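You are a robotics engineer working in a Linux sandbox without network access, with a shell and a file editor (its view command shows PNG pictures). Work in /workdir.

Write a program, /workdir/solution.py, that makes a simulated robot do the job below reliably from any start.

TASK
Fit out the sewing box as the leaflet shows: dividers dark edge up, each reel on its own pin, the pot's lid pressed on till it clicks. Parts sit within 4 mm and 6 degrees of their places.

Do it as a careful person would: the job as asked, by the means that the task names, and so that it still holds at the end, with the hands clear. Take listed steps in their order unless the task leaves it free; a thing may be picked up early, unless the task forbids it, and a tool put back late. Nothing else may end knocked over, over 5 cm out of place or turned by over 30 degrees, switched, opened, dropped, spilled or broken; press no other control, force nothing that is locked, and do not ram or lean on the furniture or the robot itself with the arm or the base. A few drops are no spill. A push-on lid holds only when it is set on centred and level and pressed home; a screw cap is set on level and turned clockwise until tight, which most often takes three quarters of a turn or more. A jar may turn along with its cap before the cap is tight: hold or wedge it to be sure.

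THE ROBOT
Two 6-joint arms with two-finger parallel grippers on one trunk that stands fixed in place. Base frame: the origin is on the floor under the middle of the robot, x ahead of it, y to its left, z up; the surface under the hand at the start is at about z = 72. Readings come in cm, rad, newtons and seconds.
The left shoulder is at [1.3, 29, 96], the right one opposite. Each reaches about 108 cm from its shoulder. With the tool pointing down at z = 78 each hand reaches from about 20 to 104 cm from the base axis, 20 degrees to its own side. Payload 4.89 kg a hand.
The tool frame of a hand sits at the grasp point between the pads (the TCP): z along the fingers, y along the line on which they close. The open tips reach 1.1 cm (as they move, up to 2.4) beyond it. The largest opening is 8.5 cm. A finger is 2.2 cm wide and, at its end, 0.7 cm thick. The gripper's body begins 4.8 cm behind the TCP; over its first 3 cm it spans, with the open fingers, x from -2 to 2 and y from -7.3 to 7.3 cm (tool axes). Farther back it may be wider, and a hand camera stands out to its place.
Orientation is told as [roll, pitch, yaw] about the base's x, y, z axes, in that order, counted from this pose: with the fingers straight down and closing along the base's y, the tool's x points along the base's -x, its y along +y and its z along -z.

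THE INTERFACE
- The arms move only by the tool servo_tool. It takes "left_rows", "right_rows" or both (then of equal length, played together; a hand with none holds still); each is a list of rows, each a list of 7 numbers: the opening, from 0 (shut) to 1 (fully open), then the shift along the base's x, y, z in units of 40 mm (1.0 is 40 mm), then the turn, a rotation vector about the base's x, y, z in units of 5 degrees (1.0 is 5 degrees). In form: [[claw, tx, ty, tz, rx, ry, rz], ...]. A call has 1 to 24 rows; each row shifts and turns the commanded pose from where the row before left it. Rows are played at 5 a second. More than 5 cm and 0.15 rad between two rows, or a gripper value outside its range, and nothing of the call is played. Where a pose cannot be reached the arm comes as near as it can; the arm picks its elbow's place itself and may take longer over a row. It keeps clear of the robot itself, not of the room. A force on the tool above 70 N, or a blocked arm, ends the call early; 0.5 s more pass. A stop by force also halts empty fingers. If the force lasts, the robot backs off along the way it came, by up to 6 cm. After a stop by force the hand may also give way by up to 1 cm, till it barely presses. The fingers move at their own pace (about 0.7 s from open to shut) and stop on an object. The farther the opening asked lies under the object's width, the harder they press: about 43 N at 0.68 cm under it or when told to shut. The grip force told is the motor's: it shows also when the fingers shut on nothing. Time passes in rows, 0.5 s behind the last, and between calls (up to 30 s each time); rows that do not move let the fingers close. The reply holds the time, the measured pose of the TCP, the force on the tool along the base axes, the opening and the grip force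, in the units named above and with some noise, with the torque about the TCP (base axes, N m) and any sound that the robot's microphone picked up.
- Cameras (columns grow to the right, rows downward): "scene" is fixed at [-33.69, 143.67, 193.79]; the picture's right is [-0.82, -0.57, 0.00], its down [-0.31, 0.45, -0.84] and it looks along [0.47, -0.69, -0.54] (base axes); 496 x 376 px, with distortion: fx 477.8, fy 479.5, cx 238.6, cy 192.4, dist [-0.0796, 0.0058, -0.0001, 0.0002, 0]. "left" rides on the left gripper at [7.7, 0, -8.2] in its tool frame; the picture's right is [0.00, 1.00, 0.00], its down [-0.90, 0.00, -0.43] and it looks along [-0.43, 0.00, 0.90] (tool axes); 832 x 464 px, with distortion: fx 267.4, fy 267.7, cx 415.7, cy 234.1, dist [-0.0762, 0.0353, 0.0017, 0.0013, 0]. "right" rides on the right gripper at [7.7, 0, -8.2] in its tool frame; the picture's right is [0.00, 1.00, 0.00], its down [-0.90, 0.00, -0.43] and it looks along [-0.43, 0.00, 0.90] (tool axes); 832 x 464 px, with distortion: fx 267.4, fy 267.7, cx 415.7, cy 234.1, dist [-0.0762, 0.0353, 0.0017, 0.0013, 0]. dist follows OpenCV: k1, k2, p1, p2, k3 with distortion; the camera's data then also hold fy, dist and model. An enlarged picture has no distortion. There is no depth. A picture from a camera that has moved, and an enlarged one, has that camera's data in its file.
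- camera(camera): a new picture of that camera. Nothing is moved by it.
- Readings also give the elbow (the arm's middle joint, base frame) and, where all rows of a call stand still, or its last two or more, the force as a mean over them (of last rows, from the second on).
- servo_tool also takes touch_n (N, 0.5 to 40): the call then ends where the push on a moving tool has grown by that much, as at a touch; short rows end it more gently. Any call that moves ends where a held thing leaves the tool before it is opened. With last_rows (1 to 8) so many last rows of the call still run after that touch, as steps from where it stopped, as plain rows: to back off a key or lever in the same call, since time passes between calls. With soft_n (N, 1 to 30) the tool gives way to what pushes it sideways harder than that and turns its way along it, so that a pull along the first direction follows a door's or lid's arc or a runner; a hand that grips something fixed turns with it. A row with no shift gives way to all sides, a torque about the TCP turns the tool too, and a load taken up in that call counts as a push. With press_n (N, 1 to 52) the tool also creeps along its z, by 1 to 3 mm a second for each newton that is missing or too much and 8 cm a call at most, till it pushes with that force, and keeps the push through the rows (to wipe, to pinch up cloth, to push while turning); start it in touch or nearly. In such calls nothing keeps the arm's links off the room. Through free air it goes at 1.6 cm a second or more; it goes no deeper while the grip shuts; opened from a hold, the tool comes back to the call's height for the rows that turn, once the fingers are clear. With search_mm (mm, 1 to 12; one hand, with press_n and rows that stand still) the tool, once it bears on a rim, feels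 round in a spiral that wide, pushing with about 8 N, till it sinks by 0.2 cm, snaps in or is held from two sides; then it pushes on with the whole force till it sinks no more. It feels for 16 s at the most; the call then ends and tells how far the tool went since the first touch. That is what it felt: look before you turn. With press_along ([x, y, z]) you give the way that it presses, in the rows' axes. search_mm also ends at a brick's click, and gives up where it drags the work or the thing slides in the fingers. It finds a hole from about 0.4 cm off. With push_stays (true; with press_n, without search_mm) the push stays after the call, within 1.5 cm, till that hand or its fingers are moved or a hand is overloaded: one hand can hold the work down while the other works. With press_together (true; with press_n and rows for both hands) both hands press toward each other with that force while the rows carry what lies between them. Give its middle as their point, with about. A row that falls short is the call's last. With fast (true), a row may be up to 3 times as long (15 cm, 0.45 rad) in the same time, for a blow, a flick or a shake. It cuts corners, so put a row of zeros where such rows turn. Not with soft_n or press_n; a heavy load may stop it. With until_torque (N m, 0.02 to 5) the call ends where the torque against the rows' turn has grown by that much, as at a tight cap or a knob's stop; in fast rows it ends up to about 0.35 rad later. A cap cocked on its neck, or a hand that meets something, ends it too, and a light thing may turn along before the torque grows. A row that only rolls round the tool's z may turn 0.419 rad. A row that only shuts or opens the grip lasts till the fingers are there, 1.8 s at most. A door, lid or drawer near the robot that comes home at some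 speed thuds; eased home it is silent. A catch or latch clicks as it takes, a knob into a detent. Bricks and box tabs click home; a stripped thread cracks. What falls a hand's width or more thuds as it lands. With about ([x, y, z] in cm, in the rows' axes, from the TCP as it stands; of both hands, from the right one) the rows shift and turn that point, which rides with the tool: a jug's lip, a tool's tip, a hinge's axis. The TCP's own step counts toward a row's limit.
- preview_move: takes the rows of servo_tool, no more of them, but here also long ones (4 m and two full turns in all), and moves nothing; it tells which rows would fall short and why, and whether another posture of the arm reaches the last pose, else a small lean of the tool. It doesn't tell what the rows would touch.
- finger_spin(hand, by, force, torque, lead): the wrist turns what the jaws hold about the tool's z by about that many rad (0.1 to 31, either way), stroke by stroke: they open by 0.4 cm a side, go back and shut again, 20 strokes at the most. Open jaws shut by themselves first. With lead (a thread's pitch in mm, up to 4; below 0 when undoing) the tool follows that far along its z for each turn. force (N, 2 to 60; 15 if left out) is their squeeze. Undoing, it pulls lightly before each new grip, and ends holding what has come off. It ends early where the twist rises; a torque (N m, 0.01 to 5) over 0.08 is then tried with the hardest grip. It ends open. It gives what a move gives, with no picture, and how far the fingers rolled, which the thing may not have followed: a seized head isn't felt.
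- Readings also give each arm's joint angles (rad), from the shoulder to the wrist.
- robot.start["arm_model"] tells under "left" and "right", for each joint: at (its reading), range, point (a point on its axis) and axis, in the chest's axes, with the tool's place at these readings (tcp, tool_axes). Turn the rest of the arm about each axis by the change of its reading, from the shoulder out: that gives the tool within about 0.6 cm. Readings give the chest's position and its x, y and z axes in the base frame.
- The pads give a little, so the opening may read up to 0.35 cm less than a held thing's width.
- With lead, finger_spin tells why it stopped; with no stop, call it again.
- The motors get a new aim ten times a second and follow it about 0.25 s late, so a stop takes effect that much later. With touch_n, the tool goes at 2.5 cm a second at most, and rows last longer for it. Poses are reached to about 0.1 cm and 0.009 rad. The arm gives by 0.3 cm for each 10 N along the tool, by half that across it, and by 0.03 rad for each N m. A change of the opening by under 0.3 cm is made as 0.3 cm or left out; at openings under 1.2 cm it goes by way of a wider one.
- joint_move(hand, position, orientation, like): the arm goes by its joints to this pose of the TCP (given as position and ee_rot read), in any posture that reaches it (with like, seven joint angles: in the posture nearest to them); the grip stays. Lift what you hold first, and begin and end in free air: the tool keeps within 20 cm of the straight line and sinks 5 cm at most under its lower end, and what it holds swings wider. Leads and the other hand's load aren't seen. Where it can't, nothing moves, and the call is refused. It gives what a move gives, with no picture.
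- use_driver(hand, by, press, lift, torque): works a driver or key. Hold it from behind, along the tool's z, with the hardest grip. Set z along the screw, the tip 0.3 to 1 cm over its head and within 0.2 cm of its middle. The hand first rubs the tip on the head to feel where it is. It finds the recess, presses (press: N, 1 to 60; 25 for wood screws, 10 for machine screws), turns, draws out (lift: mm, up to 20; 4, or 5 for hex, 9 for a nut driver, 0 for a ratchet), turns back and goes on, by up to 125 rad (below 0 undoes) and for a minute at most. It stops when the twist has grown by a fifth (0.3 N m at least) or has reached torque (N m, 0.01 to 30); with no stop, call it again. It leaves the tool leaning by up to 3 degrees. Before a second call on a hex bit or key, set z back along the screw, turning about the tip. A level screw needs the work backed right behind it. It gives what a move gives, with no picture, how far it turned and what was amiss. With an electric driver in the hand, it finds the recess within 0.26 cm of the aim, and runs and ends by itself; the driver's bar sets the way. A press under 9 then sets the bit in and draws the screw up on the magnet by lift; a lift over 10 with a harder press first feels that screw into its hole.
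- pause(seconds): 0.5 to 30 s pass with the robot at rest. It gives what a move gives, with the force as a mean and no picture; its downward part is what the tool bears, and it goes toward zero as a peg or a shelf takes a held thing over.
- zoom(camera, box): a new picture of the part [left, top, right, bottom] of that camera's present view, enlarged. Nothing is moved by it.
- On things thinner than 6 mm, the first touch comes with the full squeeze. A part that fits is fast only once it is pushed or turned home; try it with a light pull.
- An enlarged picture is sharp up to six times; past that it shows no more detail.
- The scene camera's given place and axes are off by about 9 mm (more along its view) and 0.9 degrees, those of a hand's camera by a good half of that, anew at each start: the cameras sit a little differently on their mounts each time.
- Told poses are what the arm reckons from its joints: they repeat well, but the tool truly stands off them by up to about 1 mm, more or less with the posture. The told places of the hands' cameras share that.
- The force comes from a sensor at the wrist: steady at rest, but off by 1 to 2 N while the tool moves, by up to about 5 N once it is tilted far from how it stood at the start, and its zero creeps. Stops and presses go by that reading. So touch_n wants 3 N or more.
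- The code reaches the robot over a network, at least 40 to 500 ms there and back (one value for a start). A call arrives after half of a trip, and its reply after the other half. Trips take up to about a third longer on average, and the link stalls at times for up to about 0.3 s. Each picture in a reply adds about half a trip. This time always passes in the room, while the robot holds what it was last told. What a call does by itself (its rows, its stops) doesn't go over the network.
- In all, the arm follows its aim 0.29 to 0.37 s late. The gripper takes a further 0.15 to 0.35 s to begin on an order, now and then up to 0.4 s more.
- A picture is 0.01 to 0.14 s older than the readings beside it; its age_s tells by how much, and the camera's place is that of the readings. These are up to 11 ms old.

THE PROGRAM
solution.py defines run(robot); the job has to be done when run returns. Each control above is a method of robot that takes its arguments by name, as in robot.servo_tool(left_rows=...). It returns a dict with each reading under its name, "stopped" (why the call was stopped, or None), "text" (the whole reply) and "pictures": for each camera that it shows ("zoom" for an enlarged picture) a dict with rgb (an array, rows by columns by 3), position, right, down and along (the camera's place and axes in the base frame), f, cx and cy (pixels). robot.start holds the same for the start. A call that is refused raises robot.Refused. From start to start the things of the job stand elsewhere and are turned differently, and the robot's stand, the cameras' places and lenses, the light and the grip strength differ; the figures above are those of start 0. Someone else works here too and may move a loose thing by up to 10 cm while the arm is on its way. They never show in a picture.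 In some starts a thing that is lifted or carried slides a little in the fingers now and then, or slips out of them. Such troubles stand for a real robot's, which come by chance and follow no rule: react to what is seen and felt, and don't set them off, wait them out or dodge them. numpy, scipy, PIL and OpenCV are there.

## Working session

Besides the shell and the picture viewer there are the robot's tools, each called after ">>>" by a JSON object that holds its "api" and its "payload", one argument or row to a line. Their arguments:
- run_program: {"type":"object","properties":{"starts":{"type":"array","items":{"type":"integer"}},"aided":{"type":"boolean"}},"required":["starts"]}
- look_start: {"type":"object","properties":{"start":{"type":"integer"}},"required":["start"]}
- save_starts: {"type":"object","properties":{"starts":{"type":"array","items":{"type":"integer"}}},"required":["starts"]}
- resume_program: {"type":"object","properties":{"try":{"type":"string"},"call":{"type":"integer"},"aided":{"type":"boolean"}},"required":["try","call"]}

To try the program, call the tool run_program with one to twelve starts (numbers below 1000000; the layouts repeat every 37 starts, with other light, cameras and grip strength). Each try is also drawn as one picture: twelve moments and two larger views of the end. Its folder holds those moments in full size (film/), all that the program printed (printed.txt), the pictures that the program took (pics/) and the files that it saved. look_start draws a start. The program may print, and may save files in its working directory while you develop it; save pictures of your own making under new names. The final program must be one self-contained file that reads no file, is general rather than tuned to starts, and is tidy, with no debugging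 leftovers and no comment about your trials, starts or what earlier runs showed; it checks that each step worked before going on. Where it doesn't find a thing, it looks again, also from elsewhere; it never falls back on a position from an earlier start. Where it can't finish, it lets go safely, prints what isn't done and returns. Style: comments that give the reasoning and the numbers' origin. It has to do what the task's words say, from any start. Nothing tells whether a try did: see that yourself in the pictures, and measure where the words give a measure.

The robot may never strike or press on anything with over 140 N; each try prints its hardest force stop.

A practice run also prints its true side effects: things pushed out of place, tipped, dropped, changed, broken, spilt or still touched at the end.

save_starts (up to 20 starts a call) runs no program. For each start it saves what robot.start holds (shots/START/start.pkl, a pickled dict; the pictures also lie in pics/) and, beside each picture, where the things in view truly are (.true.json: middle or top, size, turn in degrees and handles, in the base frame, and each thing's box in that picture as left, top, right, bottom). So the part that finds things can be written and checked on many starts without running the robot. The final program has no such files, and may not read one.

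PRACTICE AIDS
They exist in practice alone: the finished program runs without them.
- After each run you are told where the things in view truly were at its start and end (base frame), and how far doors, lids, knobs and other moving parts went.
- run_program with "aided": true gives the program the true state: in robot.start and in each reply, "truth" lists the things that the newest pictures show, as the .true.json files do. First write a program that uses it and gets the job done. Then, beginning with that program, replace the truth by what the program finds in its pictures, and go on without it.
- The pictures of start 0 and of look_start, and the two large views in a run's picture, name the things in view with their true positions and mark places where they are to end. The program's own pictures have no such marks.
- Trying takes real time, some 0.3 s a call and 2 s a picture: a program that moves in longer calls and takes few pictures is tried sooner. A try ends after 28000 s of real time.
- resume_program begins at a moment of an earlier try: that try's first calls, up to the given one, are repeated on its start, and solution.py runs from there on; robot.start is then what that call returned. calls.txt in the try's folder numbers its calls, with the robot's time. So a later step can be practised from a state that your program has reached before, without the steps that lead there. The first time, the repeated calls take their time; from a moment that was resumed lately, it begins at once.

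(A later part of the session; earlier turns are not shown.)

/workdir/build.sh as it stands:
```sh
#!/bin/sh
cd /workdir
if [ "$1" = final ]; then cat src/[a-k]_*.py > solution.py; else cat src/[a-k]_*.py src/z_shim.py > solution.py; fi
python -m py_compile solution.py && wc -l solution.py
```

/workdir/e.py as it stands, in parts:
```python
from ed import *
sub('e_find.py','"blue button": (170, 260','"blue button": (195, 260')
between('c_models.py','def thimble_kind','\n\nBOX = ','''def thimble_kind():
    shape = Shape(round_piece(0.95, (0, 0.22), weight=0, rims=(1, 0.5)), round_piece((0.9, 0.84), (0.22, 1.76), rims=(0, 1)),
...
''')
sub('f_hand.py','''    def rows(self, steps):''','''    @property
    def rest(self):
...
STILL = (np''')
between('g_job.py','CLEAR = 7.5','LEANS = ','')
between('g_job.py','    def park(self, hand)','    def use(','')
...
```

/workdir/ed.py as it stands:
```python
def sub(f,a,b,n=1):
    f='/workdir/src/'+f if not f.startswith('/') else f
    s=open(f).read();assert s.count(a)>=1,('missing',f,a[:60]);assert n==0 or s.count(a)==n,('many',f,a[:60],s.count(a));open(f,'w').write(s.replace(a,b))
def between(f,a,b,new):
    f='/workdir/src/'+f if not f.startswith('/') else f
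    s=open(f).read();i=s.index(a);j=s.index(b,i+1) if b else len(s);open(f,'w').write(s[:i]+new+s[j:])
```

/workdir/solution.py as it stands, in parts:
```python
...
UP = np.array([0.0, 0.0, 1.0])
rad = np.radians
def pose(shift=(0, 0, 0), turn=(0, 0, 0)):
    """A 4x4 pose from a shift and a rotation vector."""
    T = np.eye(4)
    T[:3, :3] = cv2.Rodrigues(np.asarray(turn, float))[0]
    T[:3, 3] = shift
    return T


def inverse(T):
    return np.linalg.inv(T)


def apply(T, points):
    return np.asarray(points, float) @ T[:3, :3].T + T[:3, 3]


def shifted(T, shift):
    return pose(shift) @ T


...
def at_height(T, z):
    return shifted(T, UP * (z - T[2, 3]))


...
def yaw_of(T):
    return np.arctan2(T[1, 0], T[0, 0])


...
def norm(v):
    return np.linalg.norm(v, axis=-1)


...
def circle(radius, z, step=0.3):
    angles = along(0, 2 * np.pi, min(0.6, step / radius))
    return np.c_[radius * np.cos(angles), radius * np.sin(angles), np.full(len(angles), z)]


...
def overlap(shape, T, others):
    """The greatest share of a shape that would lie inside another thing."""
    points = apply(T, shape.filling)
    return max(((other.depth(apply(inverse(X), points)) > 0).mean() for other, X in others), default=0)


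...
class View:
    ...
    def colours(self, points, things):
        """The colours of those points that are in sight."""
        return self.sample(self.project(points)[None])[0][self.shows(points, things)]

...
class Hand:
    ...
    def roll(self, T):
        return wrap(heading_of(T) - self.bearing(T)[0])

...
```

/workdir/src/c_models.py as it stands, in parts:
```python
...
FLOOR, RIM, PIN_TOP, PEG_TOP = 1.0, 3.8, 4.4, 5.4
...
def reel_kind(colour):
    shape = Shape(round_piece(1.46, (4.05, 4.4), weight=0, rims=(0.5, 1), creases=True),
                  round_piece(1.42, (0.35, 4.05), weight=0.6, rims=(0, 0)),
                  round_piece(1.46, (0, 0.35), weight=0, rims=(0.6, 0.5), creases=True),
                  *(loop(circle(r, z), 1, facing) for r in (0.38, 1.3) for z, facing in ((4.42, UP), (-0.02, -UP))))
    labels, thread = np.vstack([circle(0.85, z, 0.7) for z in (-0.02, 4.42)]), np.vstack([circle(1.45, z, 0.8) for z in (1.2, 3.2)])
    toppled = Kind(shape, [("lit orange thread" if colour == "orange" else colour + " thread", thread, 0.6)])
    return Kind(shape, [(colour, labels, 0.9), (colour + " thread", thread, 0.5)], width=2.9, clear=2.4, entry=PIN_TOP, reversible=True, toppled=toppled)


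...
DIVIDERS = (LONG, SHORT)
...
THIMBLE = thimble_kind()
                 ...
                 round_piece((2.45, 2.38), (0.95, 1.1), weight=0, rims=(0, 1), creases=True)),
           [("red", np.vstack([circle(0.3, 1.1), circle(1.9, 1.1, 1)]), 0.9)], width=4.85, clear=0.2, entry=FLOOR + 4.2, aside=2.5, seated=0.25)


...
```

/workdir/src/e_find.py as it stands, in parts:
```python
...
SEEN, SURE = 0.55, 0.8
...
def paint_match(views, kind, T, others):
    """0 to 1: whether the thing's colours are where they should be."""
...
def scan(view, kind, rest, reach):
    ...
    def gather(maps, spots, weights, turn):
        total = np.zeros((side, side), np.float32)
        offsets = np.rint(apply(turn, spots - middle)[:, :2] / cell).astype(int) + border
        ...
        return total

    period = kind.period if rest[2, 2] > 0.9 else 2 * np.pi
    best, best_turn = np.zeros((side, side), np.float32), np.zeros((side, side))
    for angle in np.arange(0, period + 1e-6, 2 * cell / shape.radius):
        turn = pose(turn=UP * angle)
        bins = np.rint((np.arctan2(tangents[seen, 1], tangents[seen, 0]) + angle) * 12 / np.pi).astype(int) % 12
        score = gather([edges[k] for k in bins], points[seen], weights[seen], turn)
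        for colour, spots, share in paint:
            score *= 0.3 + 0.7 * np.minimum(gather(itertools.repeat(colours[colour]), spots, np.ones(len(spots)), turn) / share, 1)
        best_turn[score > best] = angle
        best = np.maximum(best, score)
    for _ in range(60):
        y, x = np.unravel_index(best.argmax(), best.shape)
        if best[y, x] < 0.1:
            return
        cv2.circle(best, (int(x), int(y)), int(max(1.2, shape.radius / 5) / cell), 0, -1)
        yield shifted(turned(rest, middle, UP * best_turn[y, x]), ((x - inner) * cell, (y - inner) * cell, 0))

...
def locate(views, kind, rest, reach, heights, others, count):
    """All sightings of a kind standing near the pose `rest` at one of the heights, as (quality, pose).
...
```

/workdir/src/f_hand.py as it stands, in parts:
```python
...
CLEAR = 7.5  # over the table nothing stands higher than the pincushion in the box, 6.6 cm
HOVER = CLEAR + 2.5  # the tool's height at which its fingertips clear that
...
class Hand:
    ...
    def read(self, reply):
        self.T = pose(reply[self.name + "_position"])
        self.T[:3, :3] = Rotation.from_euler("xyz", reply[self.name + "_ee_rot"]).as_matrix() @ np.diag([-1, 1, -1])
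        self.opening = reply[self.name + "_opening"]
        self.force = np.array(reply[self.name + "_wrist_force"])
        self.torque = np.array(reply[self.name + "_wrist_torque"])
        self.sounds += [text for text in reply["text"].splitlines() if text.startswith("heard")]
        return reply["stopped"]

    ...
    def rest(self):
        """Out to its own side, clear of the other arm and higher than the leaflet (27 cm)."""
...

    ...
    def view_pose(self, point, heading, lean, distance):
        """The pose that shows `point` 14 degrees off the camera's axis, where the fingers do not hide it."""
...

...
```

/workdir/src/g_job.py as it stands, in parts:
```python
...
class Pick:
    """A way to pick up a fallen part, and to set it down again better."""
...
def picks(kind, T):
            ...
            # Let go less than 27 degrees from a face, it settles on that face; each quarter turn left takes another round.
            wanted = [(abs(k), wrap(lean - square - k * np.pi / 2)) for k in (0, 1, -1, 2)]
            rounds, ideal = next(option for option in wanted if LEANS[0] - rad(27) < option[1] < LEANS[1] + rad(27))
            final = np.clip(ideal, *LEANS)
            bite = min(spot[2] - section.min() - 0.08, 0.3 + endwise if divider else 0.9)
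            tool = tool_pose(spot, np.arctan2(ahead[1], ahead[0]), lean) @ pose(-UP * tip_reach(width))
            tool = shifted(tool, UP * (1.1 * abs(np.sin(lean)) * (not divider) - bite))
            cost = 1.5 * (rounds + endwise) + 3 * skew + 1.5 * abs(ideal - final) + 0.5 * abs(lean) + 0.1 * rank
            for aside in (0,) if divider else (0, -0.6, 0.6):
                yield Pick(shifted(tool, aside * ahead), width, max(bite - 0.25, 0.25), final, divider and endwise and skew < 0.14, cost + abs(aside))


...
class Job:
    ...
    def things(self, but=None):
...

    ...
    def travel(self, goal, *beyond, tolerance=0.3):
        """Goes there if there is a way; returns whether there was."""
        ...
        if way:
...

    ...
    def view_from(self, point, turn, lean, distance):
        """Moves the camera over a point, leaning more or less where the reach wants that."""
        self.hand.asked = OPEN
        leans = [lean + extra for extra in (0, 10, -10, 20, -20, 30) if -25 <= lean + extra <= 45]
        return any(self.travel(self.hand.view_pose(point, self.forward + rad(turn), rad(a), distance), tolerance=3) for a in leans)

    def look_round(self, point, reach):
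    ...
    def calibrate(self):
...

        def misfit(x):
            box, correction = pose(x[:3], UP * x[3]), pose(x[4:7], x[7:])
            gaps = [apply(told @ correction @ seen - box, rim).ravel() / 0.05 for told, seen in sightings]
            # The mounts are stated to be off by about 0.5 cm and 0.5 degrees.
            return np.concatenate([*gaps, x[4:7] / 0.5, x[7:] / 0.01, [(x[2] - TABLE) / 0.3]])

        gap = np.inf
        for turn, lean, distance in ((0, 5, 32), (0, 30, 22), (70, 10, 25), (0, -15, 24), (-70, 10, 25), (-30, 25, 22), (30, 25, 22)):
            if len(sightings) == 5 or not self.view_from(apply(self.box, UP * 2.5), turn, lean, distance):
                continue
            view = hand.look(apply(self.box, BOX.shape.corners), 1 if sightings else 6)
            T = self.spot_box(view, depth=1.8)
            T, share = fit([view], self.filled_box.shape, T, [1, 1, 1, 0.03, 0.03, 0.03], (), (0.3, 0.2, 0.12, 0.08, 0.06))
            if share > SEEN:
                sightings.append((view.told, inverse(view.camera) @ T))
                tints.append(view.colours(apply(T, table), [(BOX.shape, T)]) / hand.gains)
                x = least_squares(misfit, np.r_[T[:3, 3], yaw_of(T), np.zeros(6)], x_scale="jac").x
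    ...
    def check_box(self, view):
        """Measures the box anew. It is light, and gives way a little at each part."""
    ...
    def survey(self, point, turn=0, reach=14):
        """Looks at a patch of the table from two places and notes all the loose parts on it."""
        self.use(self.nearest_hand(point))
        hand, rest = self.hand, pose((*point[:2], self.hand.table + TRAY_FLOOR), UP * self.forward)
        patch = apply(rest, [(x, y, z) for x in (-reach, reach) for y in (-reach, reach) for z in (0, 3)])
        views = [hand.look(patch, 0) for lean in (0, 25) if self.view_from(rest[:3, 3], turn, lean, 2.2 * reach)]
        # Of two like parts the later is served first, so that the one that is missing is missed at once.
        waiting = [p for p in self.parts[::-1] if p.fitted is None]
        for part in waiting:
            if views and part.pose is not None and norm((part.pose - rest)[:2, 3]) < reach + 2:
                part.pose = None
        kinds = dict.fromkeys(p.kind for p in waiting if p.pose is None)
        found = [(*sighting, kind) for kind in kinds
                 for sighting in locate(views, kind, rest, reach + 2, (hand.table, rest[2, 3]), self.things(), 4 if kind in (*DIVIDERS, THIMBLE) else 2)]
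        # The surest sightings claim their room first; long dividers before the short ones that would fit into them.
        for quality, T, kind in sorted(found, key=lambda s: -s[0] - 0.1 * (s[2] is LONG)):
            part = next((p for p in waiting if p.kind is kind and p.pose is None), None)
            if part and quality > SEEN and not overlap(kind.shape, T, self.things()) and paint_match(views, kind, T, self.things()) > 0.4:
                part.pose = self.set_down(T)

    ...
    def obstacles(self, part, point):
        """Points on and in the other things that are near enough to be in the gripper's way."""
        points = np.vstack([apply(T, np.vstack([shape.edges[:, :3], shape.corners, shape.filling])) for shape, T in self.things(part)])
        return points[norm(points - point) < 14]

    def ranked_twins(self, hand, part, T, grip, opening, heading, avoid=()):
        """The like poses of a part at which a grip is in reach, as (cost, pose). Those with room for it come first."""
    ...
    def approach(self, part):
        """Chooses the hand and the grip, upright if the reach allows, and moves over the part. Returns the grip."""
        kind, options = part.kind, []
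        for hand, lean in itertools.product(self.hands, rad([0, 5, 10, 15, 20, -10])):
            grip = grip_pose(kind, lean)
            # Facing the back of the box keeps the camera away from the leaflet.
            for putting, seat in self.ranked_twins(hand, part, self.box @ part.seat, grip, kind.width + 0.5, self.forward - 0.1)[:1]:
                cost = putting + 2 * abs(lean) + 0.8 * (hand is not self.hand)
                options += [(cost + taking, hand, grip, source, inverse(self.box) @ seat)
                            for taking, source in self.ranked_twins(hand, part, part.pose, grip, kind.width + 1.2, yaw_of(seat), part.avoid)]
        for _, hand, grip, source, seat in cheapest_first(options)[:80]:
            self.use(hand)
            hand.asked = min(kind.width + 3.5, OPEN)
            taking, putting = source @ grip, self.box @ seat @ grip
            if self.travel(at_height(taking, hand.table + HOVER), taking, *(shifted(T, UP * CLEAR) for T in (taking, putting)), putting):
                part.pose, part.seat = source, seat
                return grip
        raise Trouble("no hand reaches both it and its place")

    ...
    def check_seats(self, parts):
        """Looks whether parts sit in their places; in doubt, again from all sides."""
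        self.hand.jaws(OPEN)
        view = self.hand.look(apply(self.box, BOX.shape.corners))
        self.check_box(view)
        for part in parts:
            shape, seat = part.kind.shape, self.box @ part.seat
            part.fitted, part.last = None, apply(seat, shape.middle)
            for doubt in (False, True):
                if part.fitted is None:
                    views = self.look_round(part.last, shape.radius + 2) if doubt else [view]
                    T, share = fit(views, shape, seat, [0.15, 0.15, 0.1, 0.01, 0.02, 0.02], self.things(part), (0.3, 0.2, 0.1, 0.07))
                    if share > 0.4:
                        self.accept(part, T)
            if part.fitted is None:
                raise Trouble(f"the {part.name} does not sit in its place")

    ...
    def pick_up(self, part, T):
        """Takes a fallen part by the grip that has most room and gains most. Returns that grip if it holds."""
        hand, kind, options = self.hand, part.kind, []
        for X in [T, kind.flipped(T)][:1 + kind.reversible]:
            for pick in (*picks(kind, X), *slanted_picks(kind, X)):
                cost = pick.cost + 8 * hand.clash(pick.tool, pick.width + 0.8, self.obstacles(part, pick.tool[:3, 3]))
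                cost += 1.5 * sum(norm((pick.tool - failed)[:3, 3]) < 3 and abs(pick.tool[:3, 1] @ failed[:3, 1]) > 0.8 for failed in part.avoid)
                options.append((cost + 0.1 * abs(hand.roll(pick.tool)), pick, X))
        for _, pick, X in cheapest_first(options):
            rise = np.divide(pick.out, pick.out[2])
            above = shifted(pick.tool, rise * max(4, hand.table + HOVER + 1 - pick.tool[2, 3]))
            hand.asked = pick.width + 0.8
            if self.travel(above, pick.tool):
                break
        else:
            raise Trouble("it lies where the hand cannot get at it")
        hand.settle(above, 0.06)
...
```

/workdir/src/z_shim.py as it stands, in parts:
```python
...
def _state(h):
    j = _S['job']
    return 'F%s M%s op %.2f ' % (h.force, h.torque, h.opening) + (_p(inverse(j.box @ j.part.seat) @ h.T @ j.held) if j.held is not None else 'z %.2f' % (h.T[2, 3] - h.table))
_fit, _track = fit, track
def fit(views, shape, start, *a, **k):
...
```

```bash
cd /workdir && python - <<'E'
from ed import *
sub('f_hand.py','''        self.force = np.array(reply[self.name + "_wrist_force"])
        self.torque = np.array(reply[self.name + "_wrist_torque"])
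''','')
sub('z_shim.py',"""'F%s M%s op %.2f ' % (h.force, h.torque, h.opening)""","""'op %.2f ' % h.opening""")
sub('c_models.py','''    labels, thread = np.vstack([circle(0.85, z, 0.7) for z in (-0.02, 4.42)]), np.vstack([circle(1.45, z, 0.8) for z in (1.2, 3.2)])
''','''    labels = np.vstack([circle(0.85, z, 0.7) for z in (-0.02, 4.42)])
    thread = np.vstack([circle(1.45, z, 0.8) for z in (1.2, 3.2)])
''')
sub('c_models.py','''(colour + " thread", thread, 0.5)], width=2.9, clear=2.4, entry=PIN_TOP, reversible=True, toppled=toppled)''','''(colour + " thread", thread, 0.5)],
                width=2.9, clear=2.4, entry=PIN_TOP, reversible=True, toppled=toppled)''')
sub('c_models.py''','''0.9)], width=4.85, clear=0.2,''','''0.9)],
           width=4.85, clear=0.2,''')
sub('e_find.py','''            score *= 0.3 + 0.7 * np.minimum(gather(itertools.repeat(colours[colour]), spots, np.ones(len(spots)), turn) / share, 1)
''','''            painted = gather(itertools.repeat(colours[colour]), spots, np.ones(len(spots)), turn)
            score *= 0.3 + 0.7 * np.minimum(painted / share, 1)
''')
G='g_job.py'
sub(G,'''            for aside in (0,) if divider else (0, -0.6, 0.6):
                yield Pick(shifted(tool, aside * ahead), width, max(bite - 0.25, 0.25), final, divider and endwise and skew < 0.14, cost + abs(aside))
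''','''            flat = divider and endwise and skew < 0.14
            for aside in (0,) if divider else (0, -0.6, 0.6):
                yield Pick(shifted(tool, aside * ahead), width, max(bite - 0.25, 0.25), final, flat, cost + abs(aside))
''')
sub(G,'''        return any(self.travel(self.hand.view_pose(point, self.forward + rad(turn), rad(a), distance), tolerance=3) for a in leans)
''','''        goals = (self.hand.view_pose(point, self.forward + rad(turn), rad(a), distance) for a in leans)
        return any(self.travel(goal, tolerance=3) for goal in goals)
''')
sub(G,'''        for turn, lean, distance in ((0, 5, 32), (0, 30, 22), (70, 10, 25), (0, -15, 24), (-70, 10, 25), (-30, 25, 22), (30, 25, 22)):
''','''        stations = (0, 5, 32), (0, 30, 22), (70, 10, 25), (0, -15, 24), (-70, 10, 25), (-30, 25, 22), (30, 25, 22)
        for turn, lean, distance in stations:
''')
sub(G,'''        kinds = dict.fromkeys(p.kind for p in waiting if p.pose is None)
        found = [(*sighting, kind) for kind in kinds
                 for sighting in locate(views, kind, rest, reach + 2, (hand.table, rest[2, 3]), self.things(), 4 if kind in (*DIVIDERS, THIMBLE) else 2)]
''','''        # Dividers and the thimble have many look-alikes, so more candidates are followed up for them.
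        counts = {p.kind: 4 if p.kind in (*DIVIDERS, THIMBLE) else 2 for p in waiting if p.pose is None}
        found = [(*sighting, kind) for kind, count in counts.items()
                 for sighting in locate(views, kind, rest, reach + 2, (hand.table, rest[2, 3]), self.things(), count)]
''')
sub(G,'''            if part and quality > SEEN and not overlap(kind.shape, T, self.things()) and paint_match(views, kind, T, self.things()) > 0.4:
''','''            others = self.things()
            if part and quality > SEEN and not overlap(kind.shape, T, others) and paint_match(views, kind, T, others) > 0.4:
''')
sub(G,'''        points = np.vstack([apply(T, np.vstack([shape.edges[:, :3], shape.corners, shape.filling])) for shape, T in self.things(part)])
''','''        points = np.vstack([apply(T, np.vstack([shape.edges[:, :3], shape.corners, shape.filling]))
                            for shape, T in self.things(part)])
''')
sub(G,'''            for putting, seat in self.ranked_twins(hand, part, self.box @ part.seat, grip, kind.width + 0.5, self.forward - 0.1)[:1]:
''','''            seats = self.ranked_twins(hand, part, self.box @ part.seat, grip, kind.width + 0.5, self.forward - 0.1)
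            for putting, seat in seats[:1]:
''')
sub(G,'''                options += [(cost + taking, hand, grip, source, inverse(self.box) @ seat)
                            for taking, source in self.ranked_twins(hand, part, part.pose, grip, kind.width + 1.2, yaw_of(seat), part.avoid)]
''','''                sources = self.ranked_twins(hand, part, part.pose, grip, kind.width + 1.2, yaw_of(seat), part.avoid)
                options += [(cost + taking, hand, grip, source, inverse(self.box) @ seat) for taking, source in sources]
''')
sub(G,'''            if self.travel(at_height(taking, hand.table + HOVER), taking, *(shifted(T, UP * CLEAR) for T in (taking, putting)), putting):
''','''            carrying = [shifted(T, UP * CLEAR) for T in (taking, putting)]
            if self.travel(at_height(taking, hand.table + HOVER), taking, *carrying, putting):
''')
sub(G,'''                    T, share = fit(views, shape, seat, [0.15, 0.15, 0.1, 0.01, 0.02, 0.02], self.things(part), (0.3, 0.2, 0.1, 0.07))
''','''                    T, share = fit(views, shape, seat, slack, self.things(part), (0.3, 0.2, 0.1, 0.07))
''')
sub(G,'''        self.check_box(view)
        for part in parts:
''','''        self.check_box(view)
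        slack = [0.15, 0.15, 0.1, 0.01, 0.02, 0.02]
        for part in parts:
''')
sub(G,'''                cost += 1.5 * sum(norm((pick.tool - failed)[:3, 3]) < 3 and abs(pick.tool[:3, 1] @ failed[:3, 1]) > 0.8 for failed in part.avoid)
''','''                cost += 1.5 * sum(norm((pick.tool - failed)[:3, 3]) < 3 and abs(pick.tool[:3, 1] @ failed[:3, 1]) > 0.8
                                  for failed in part.avoid)
''')
E
./build.sh final; awk 'length>130' solution.py; ./mk.sh "DROP = (0,1,2,3); DO = (0,1,2,3,4)"
```

```text
1834 solution.py
                stood = min((pose(spot, UP * (self.forward + turn)) @ taking for turn in rad([-75, 75, -105, 105])), key=lambda T: abs(taker.roll(T)))
1913 solution.py
```

>>> {"api": "run_program", "payload": {
  "starts": [16,9],
  "aided": true
}}

```text
start 16: the program ran to its end; ended at 1096 s after 526 calls; force stops 0; side effects: none; picture: runs/033_start16/film.png
truly, at the start (base frame, cm): sewing box middle [67.0, -10.5, 74.7], turned -90.0 degrees; long divider middle [66.8, 16.5, 73.9], turned -90.0 degrees; short divider middle [62.4, 16.5, 73.9], turned -90.0 degrees; long divider middle [75.6, 16.5, 73.9], turned -90.0 degrees; short divider middle [71.2, 16.5, 73.9], turned -90.0 degrees; red cotton reel middle [76.0, -40.5, 74.7], turned -90.0 degrees; orange cotton reel middle [69.5, -28.7, 74.7], turned -90.0 degrees; yellow cotton reel middle [76.0, -46.3, 74.7], turned -90.0 degrees; green cotton reel middle [76.0, -28.7, 74.7], turned -90.0 degrees; blue cotton reel middle [69.5, -34.5, 74.7], turned -90.0 degrees; purple cotton reel middle [76.0, -34.5, 74.7], turned -90.0 degrees; pincushion block middle [62.6, -30.5, 75.3], turned -90.0 degrees; button pot middle [62.6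, -39.5, 74.6], turned -90.0 degrees; brass thimble middle [62.4, -46.3, 73.6], turned -90.0 degrees; button pot lid middle [69.3, -43.7, 73.1], turned -90.0 degrees; divider tray middle [69.0, 16.5, 72.8], turned -90.0 degrees
truly, at the end (base frame, cm): sewing box middle [66.9, -10.2, 74.7], turned -90.0 degrees; long divider middle [64.2, -10.2, 74.4], turned -90.0 degrees; short divider middle [66.9, -13.7, 74.4], turned -180.0 degrees; long divider middle [69.6, -10.2, 74.4], turned 90.0 degrees; short divider middle [66.8, -6.7, 74.4], turned 0.0 degrees; red cotton reel middle [72.3, -3.2, 75.2], turned -90.0 degrees; orange cotton reel middle [69.5, -28.7, 74.7], turned -90.0 degrees; yellow cotton reel middle [76.0, -46.3, 74.7], turned -90.0 degrees; green cotton reel middle [76.0, -28.7, 74.7], turned -90.0 degrees; blue cotton reel middle [69.5, -34.5, 74.7], turned -90.0 degrees; purple cotton reel middle [76.0, -34.5, 74.7], turned -90.0 degrees; pincushion block middle [62.6, -30.5, 75.3], turned -90.0 degrees; button pot middle [62.6, -39.5, 74.6], turned -90.0 degrees; brass thimble middle [62.4, -46.3, 73.6], turned -90.0 degrees; button pot lid middle [69.3, -43.7, 73.1], turned -90.0 degrees; notions tray middle [69.0, -37.5, 72.8], turned -90.0 degrees
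back long divider: DROPPED
front long divider: DROPPED
left short divider: DROPPED
right short divider: DROPPED
Not fitted: orange reel, yellow reel, green reel, blue reel, purple reel, pincushion, button pot, thimble, lid.

start 9: the program ran to its end; ended at 919 s after 483 calls; force stops 0; side effects: none; picture: runs/033_start9/film.png
truly, at the start (base frame, cm): sewing box middle [67.6, -9.5, 74.7], turned -90.0 degrees; long divider middle [66.8, 16.5, 73.9], turned -90.0 degrees; short divider middle [62.4, 16.5, 73.9], turned -90.0 degrees; long divider middle [75.6, 16.5, 73.9], turned -90.0 degrees; short divider middle [71.2, 16.5, 73.9], turned -90.0 degrees; red cotton reel middle [76.0, -40.5, 74.7], turned -90.0 degrees; orange cotton reel middle [69.5, -28.7, 74.7], turned -90.0 degrees; yellow cotton reel middle [76.0, -46.3, 74.7], turned -90.0 degrees; green cotton reel middle [76.0, -28.7, 74.7], turned -90.0 degrees; blue cotton reel middle [69.5, -34.5, 74.7], turned -90.0 degrees; purple cotton reel middle [76.0, -34.5, 74.7], turned -90.0 degrees; pincushion block middle [62.6, -30.5, 75.3], turned -90.0 degrees; button pot middle [62.6, -39.5, 74.6], turned -90.0 degrees; brass thimble middle [62.4, -46.3, 73.6], turned -90.0 degrees; button pot lid middle [69.3, -43.7, 73.1], turned -90.0 degrees; notions tray middle [69.0, -37.5, 72.8], turned -90.0 degrees
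truly, at the end (base frame, cm): sewing box middle [67.5, -9.2, 74.7], turned -90.0 degrees; long divider middle [64.8, -9.1, 74.4], turned 90.0 degrees; short divider middle [67.5, -12.7, 74.4], turned 0.0 degrees; long divider middle [70.2, -9.2, 74.4], turned 90.0 degrees; short divider middle [67.5, -5.7, 74.4], turned 180.0 degrees; red cotton reel middle [73.0, -2.2, 75.2], turned -90.0 degrees; orange cotton reel middle [69.5, -28.7, 74.7], turned -90.0 degrees; yellow cotton reel middle [76.0, -46.3, 74.7], turned -90.0 degrees; green cotton reel middle [76.0, -28.7, 74.7], turned -90.0 degrees; blue cotton reel middle [69.5, -34.5, 74.7], turned -90.0 degrees; purple cotton reel middle [76.0, -34.5, 74.7], turned -90.0 degrees; pincushion block middle [62.6, -30.5, 75.3], turned -90.0 degrees; button pot middle [62.6, -39.5, 74.6], turned -90.0 degrees; brass thimble middle [62.4, -46.3, 73.6], turned -90.0 degrees; button pot lid middle [69.3, -43.7, 73.1], turned -90.0 degrees; notions tray middle [69.0, -37.5, 72.8], turned -90.0 degrees
back long divider: DROPPED
front long divider: DROPPED
left short divider: DROPPED
right short divider: DROPPED
Not fitted: orange reel, yellow reel, green reel, blue reel, purple reel, pincushion, button pot, thimble, lid.
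```

```bash
cd /workdir && grep -c hand_over runs/033*/log.txt; python - <<'E'
from ed import *
sub('g_job.py','''                stood = min((pose(spot, UP * (self.forward + turn)) @ taking for turn in rad([-75, 75, -105, 105])), key=lambda T: abs(taker.roll(T)))
''','''                stands = [pose(spot, UP * (self.forward + turn)) @ taking for turn in rad([-75, 75, -105, 105])]
                stood = min(stands, key=lambda T: abs(taker.roll(T)))
''')
E
./build.sh final && cp solution.py final_034.py && rm -rf src_bak_033 && cp -r src src_bak_034; grep -cE "DEV SHIM|DROP|pickle|truth" solution.py; ls runs/033_start9; df -h /workdir | tail -1
```

```text
runs/033_start16/log.txt:4
runs/033_start9/log.txt:2
1835 solution.py
0
calls.txt
film
film.png
log.txt
pics
printed.txt
rec.pkl
solution.py
/dev/vda        252G  4.3G   77G   6% /
```

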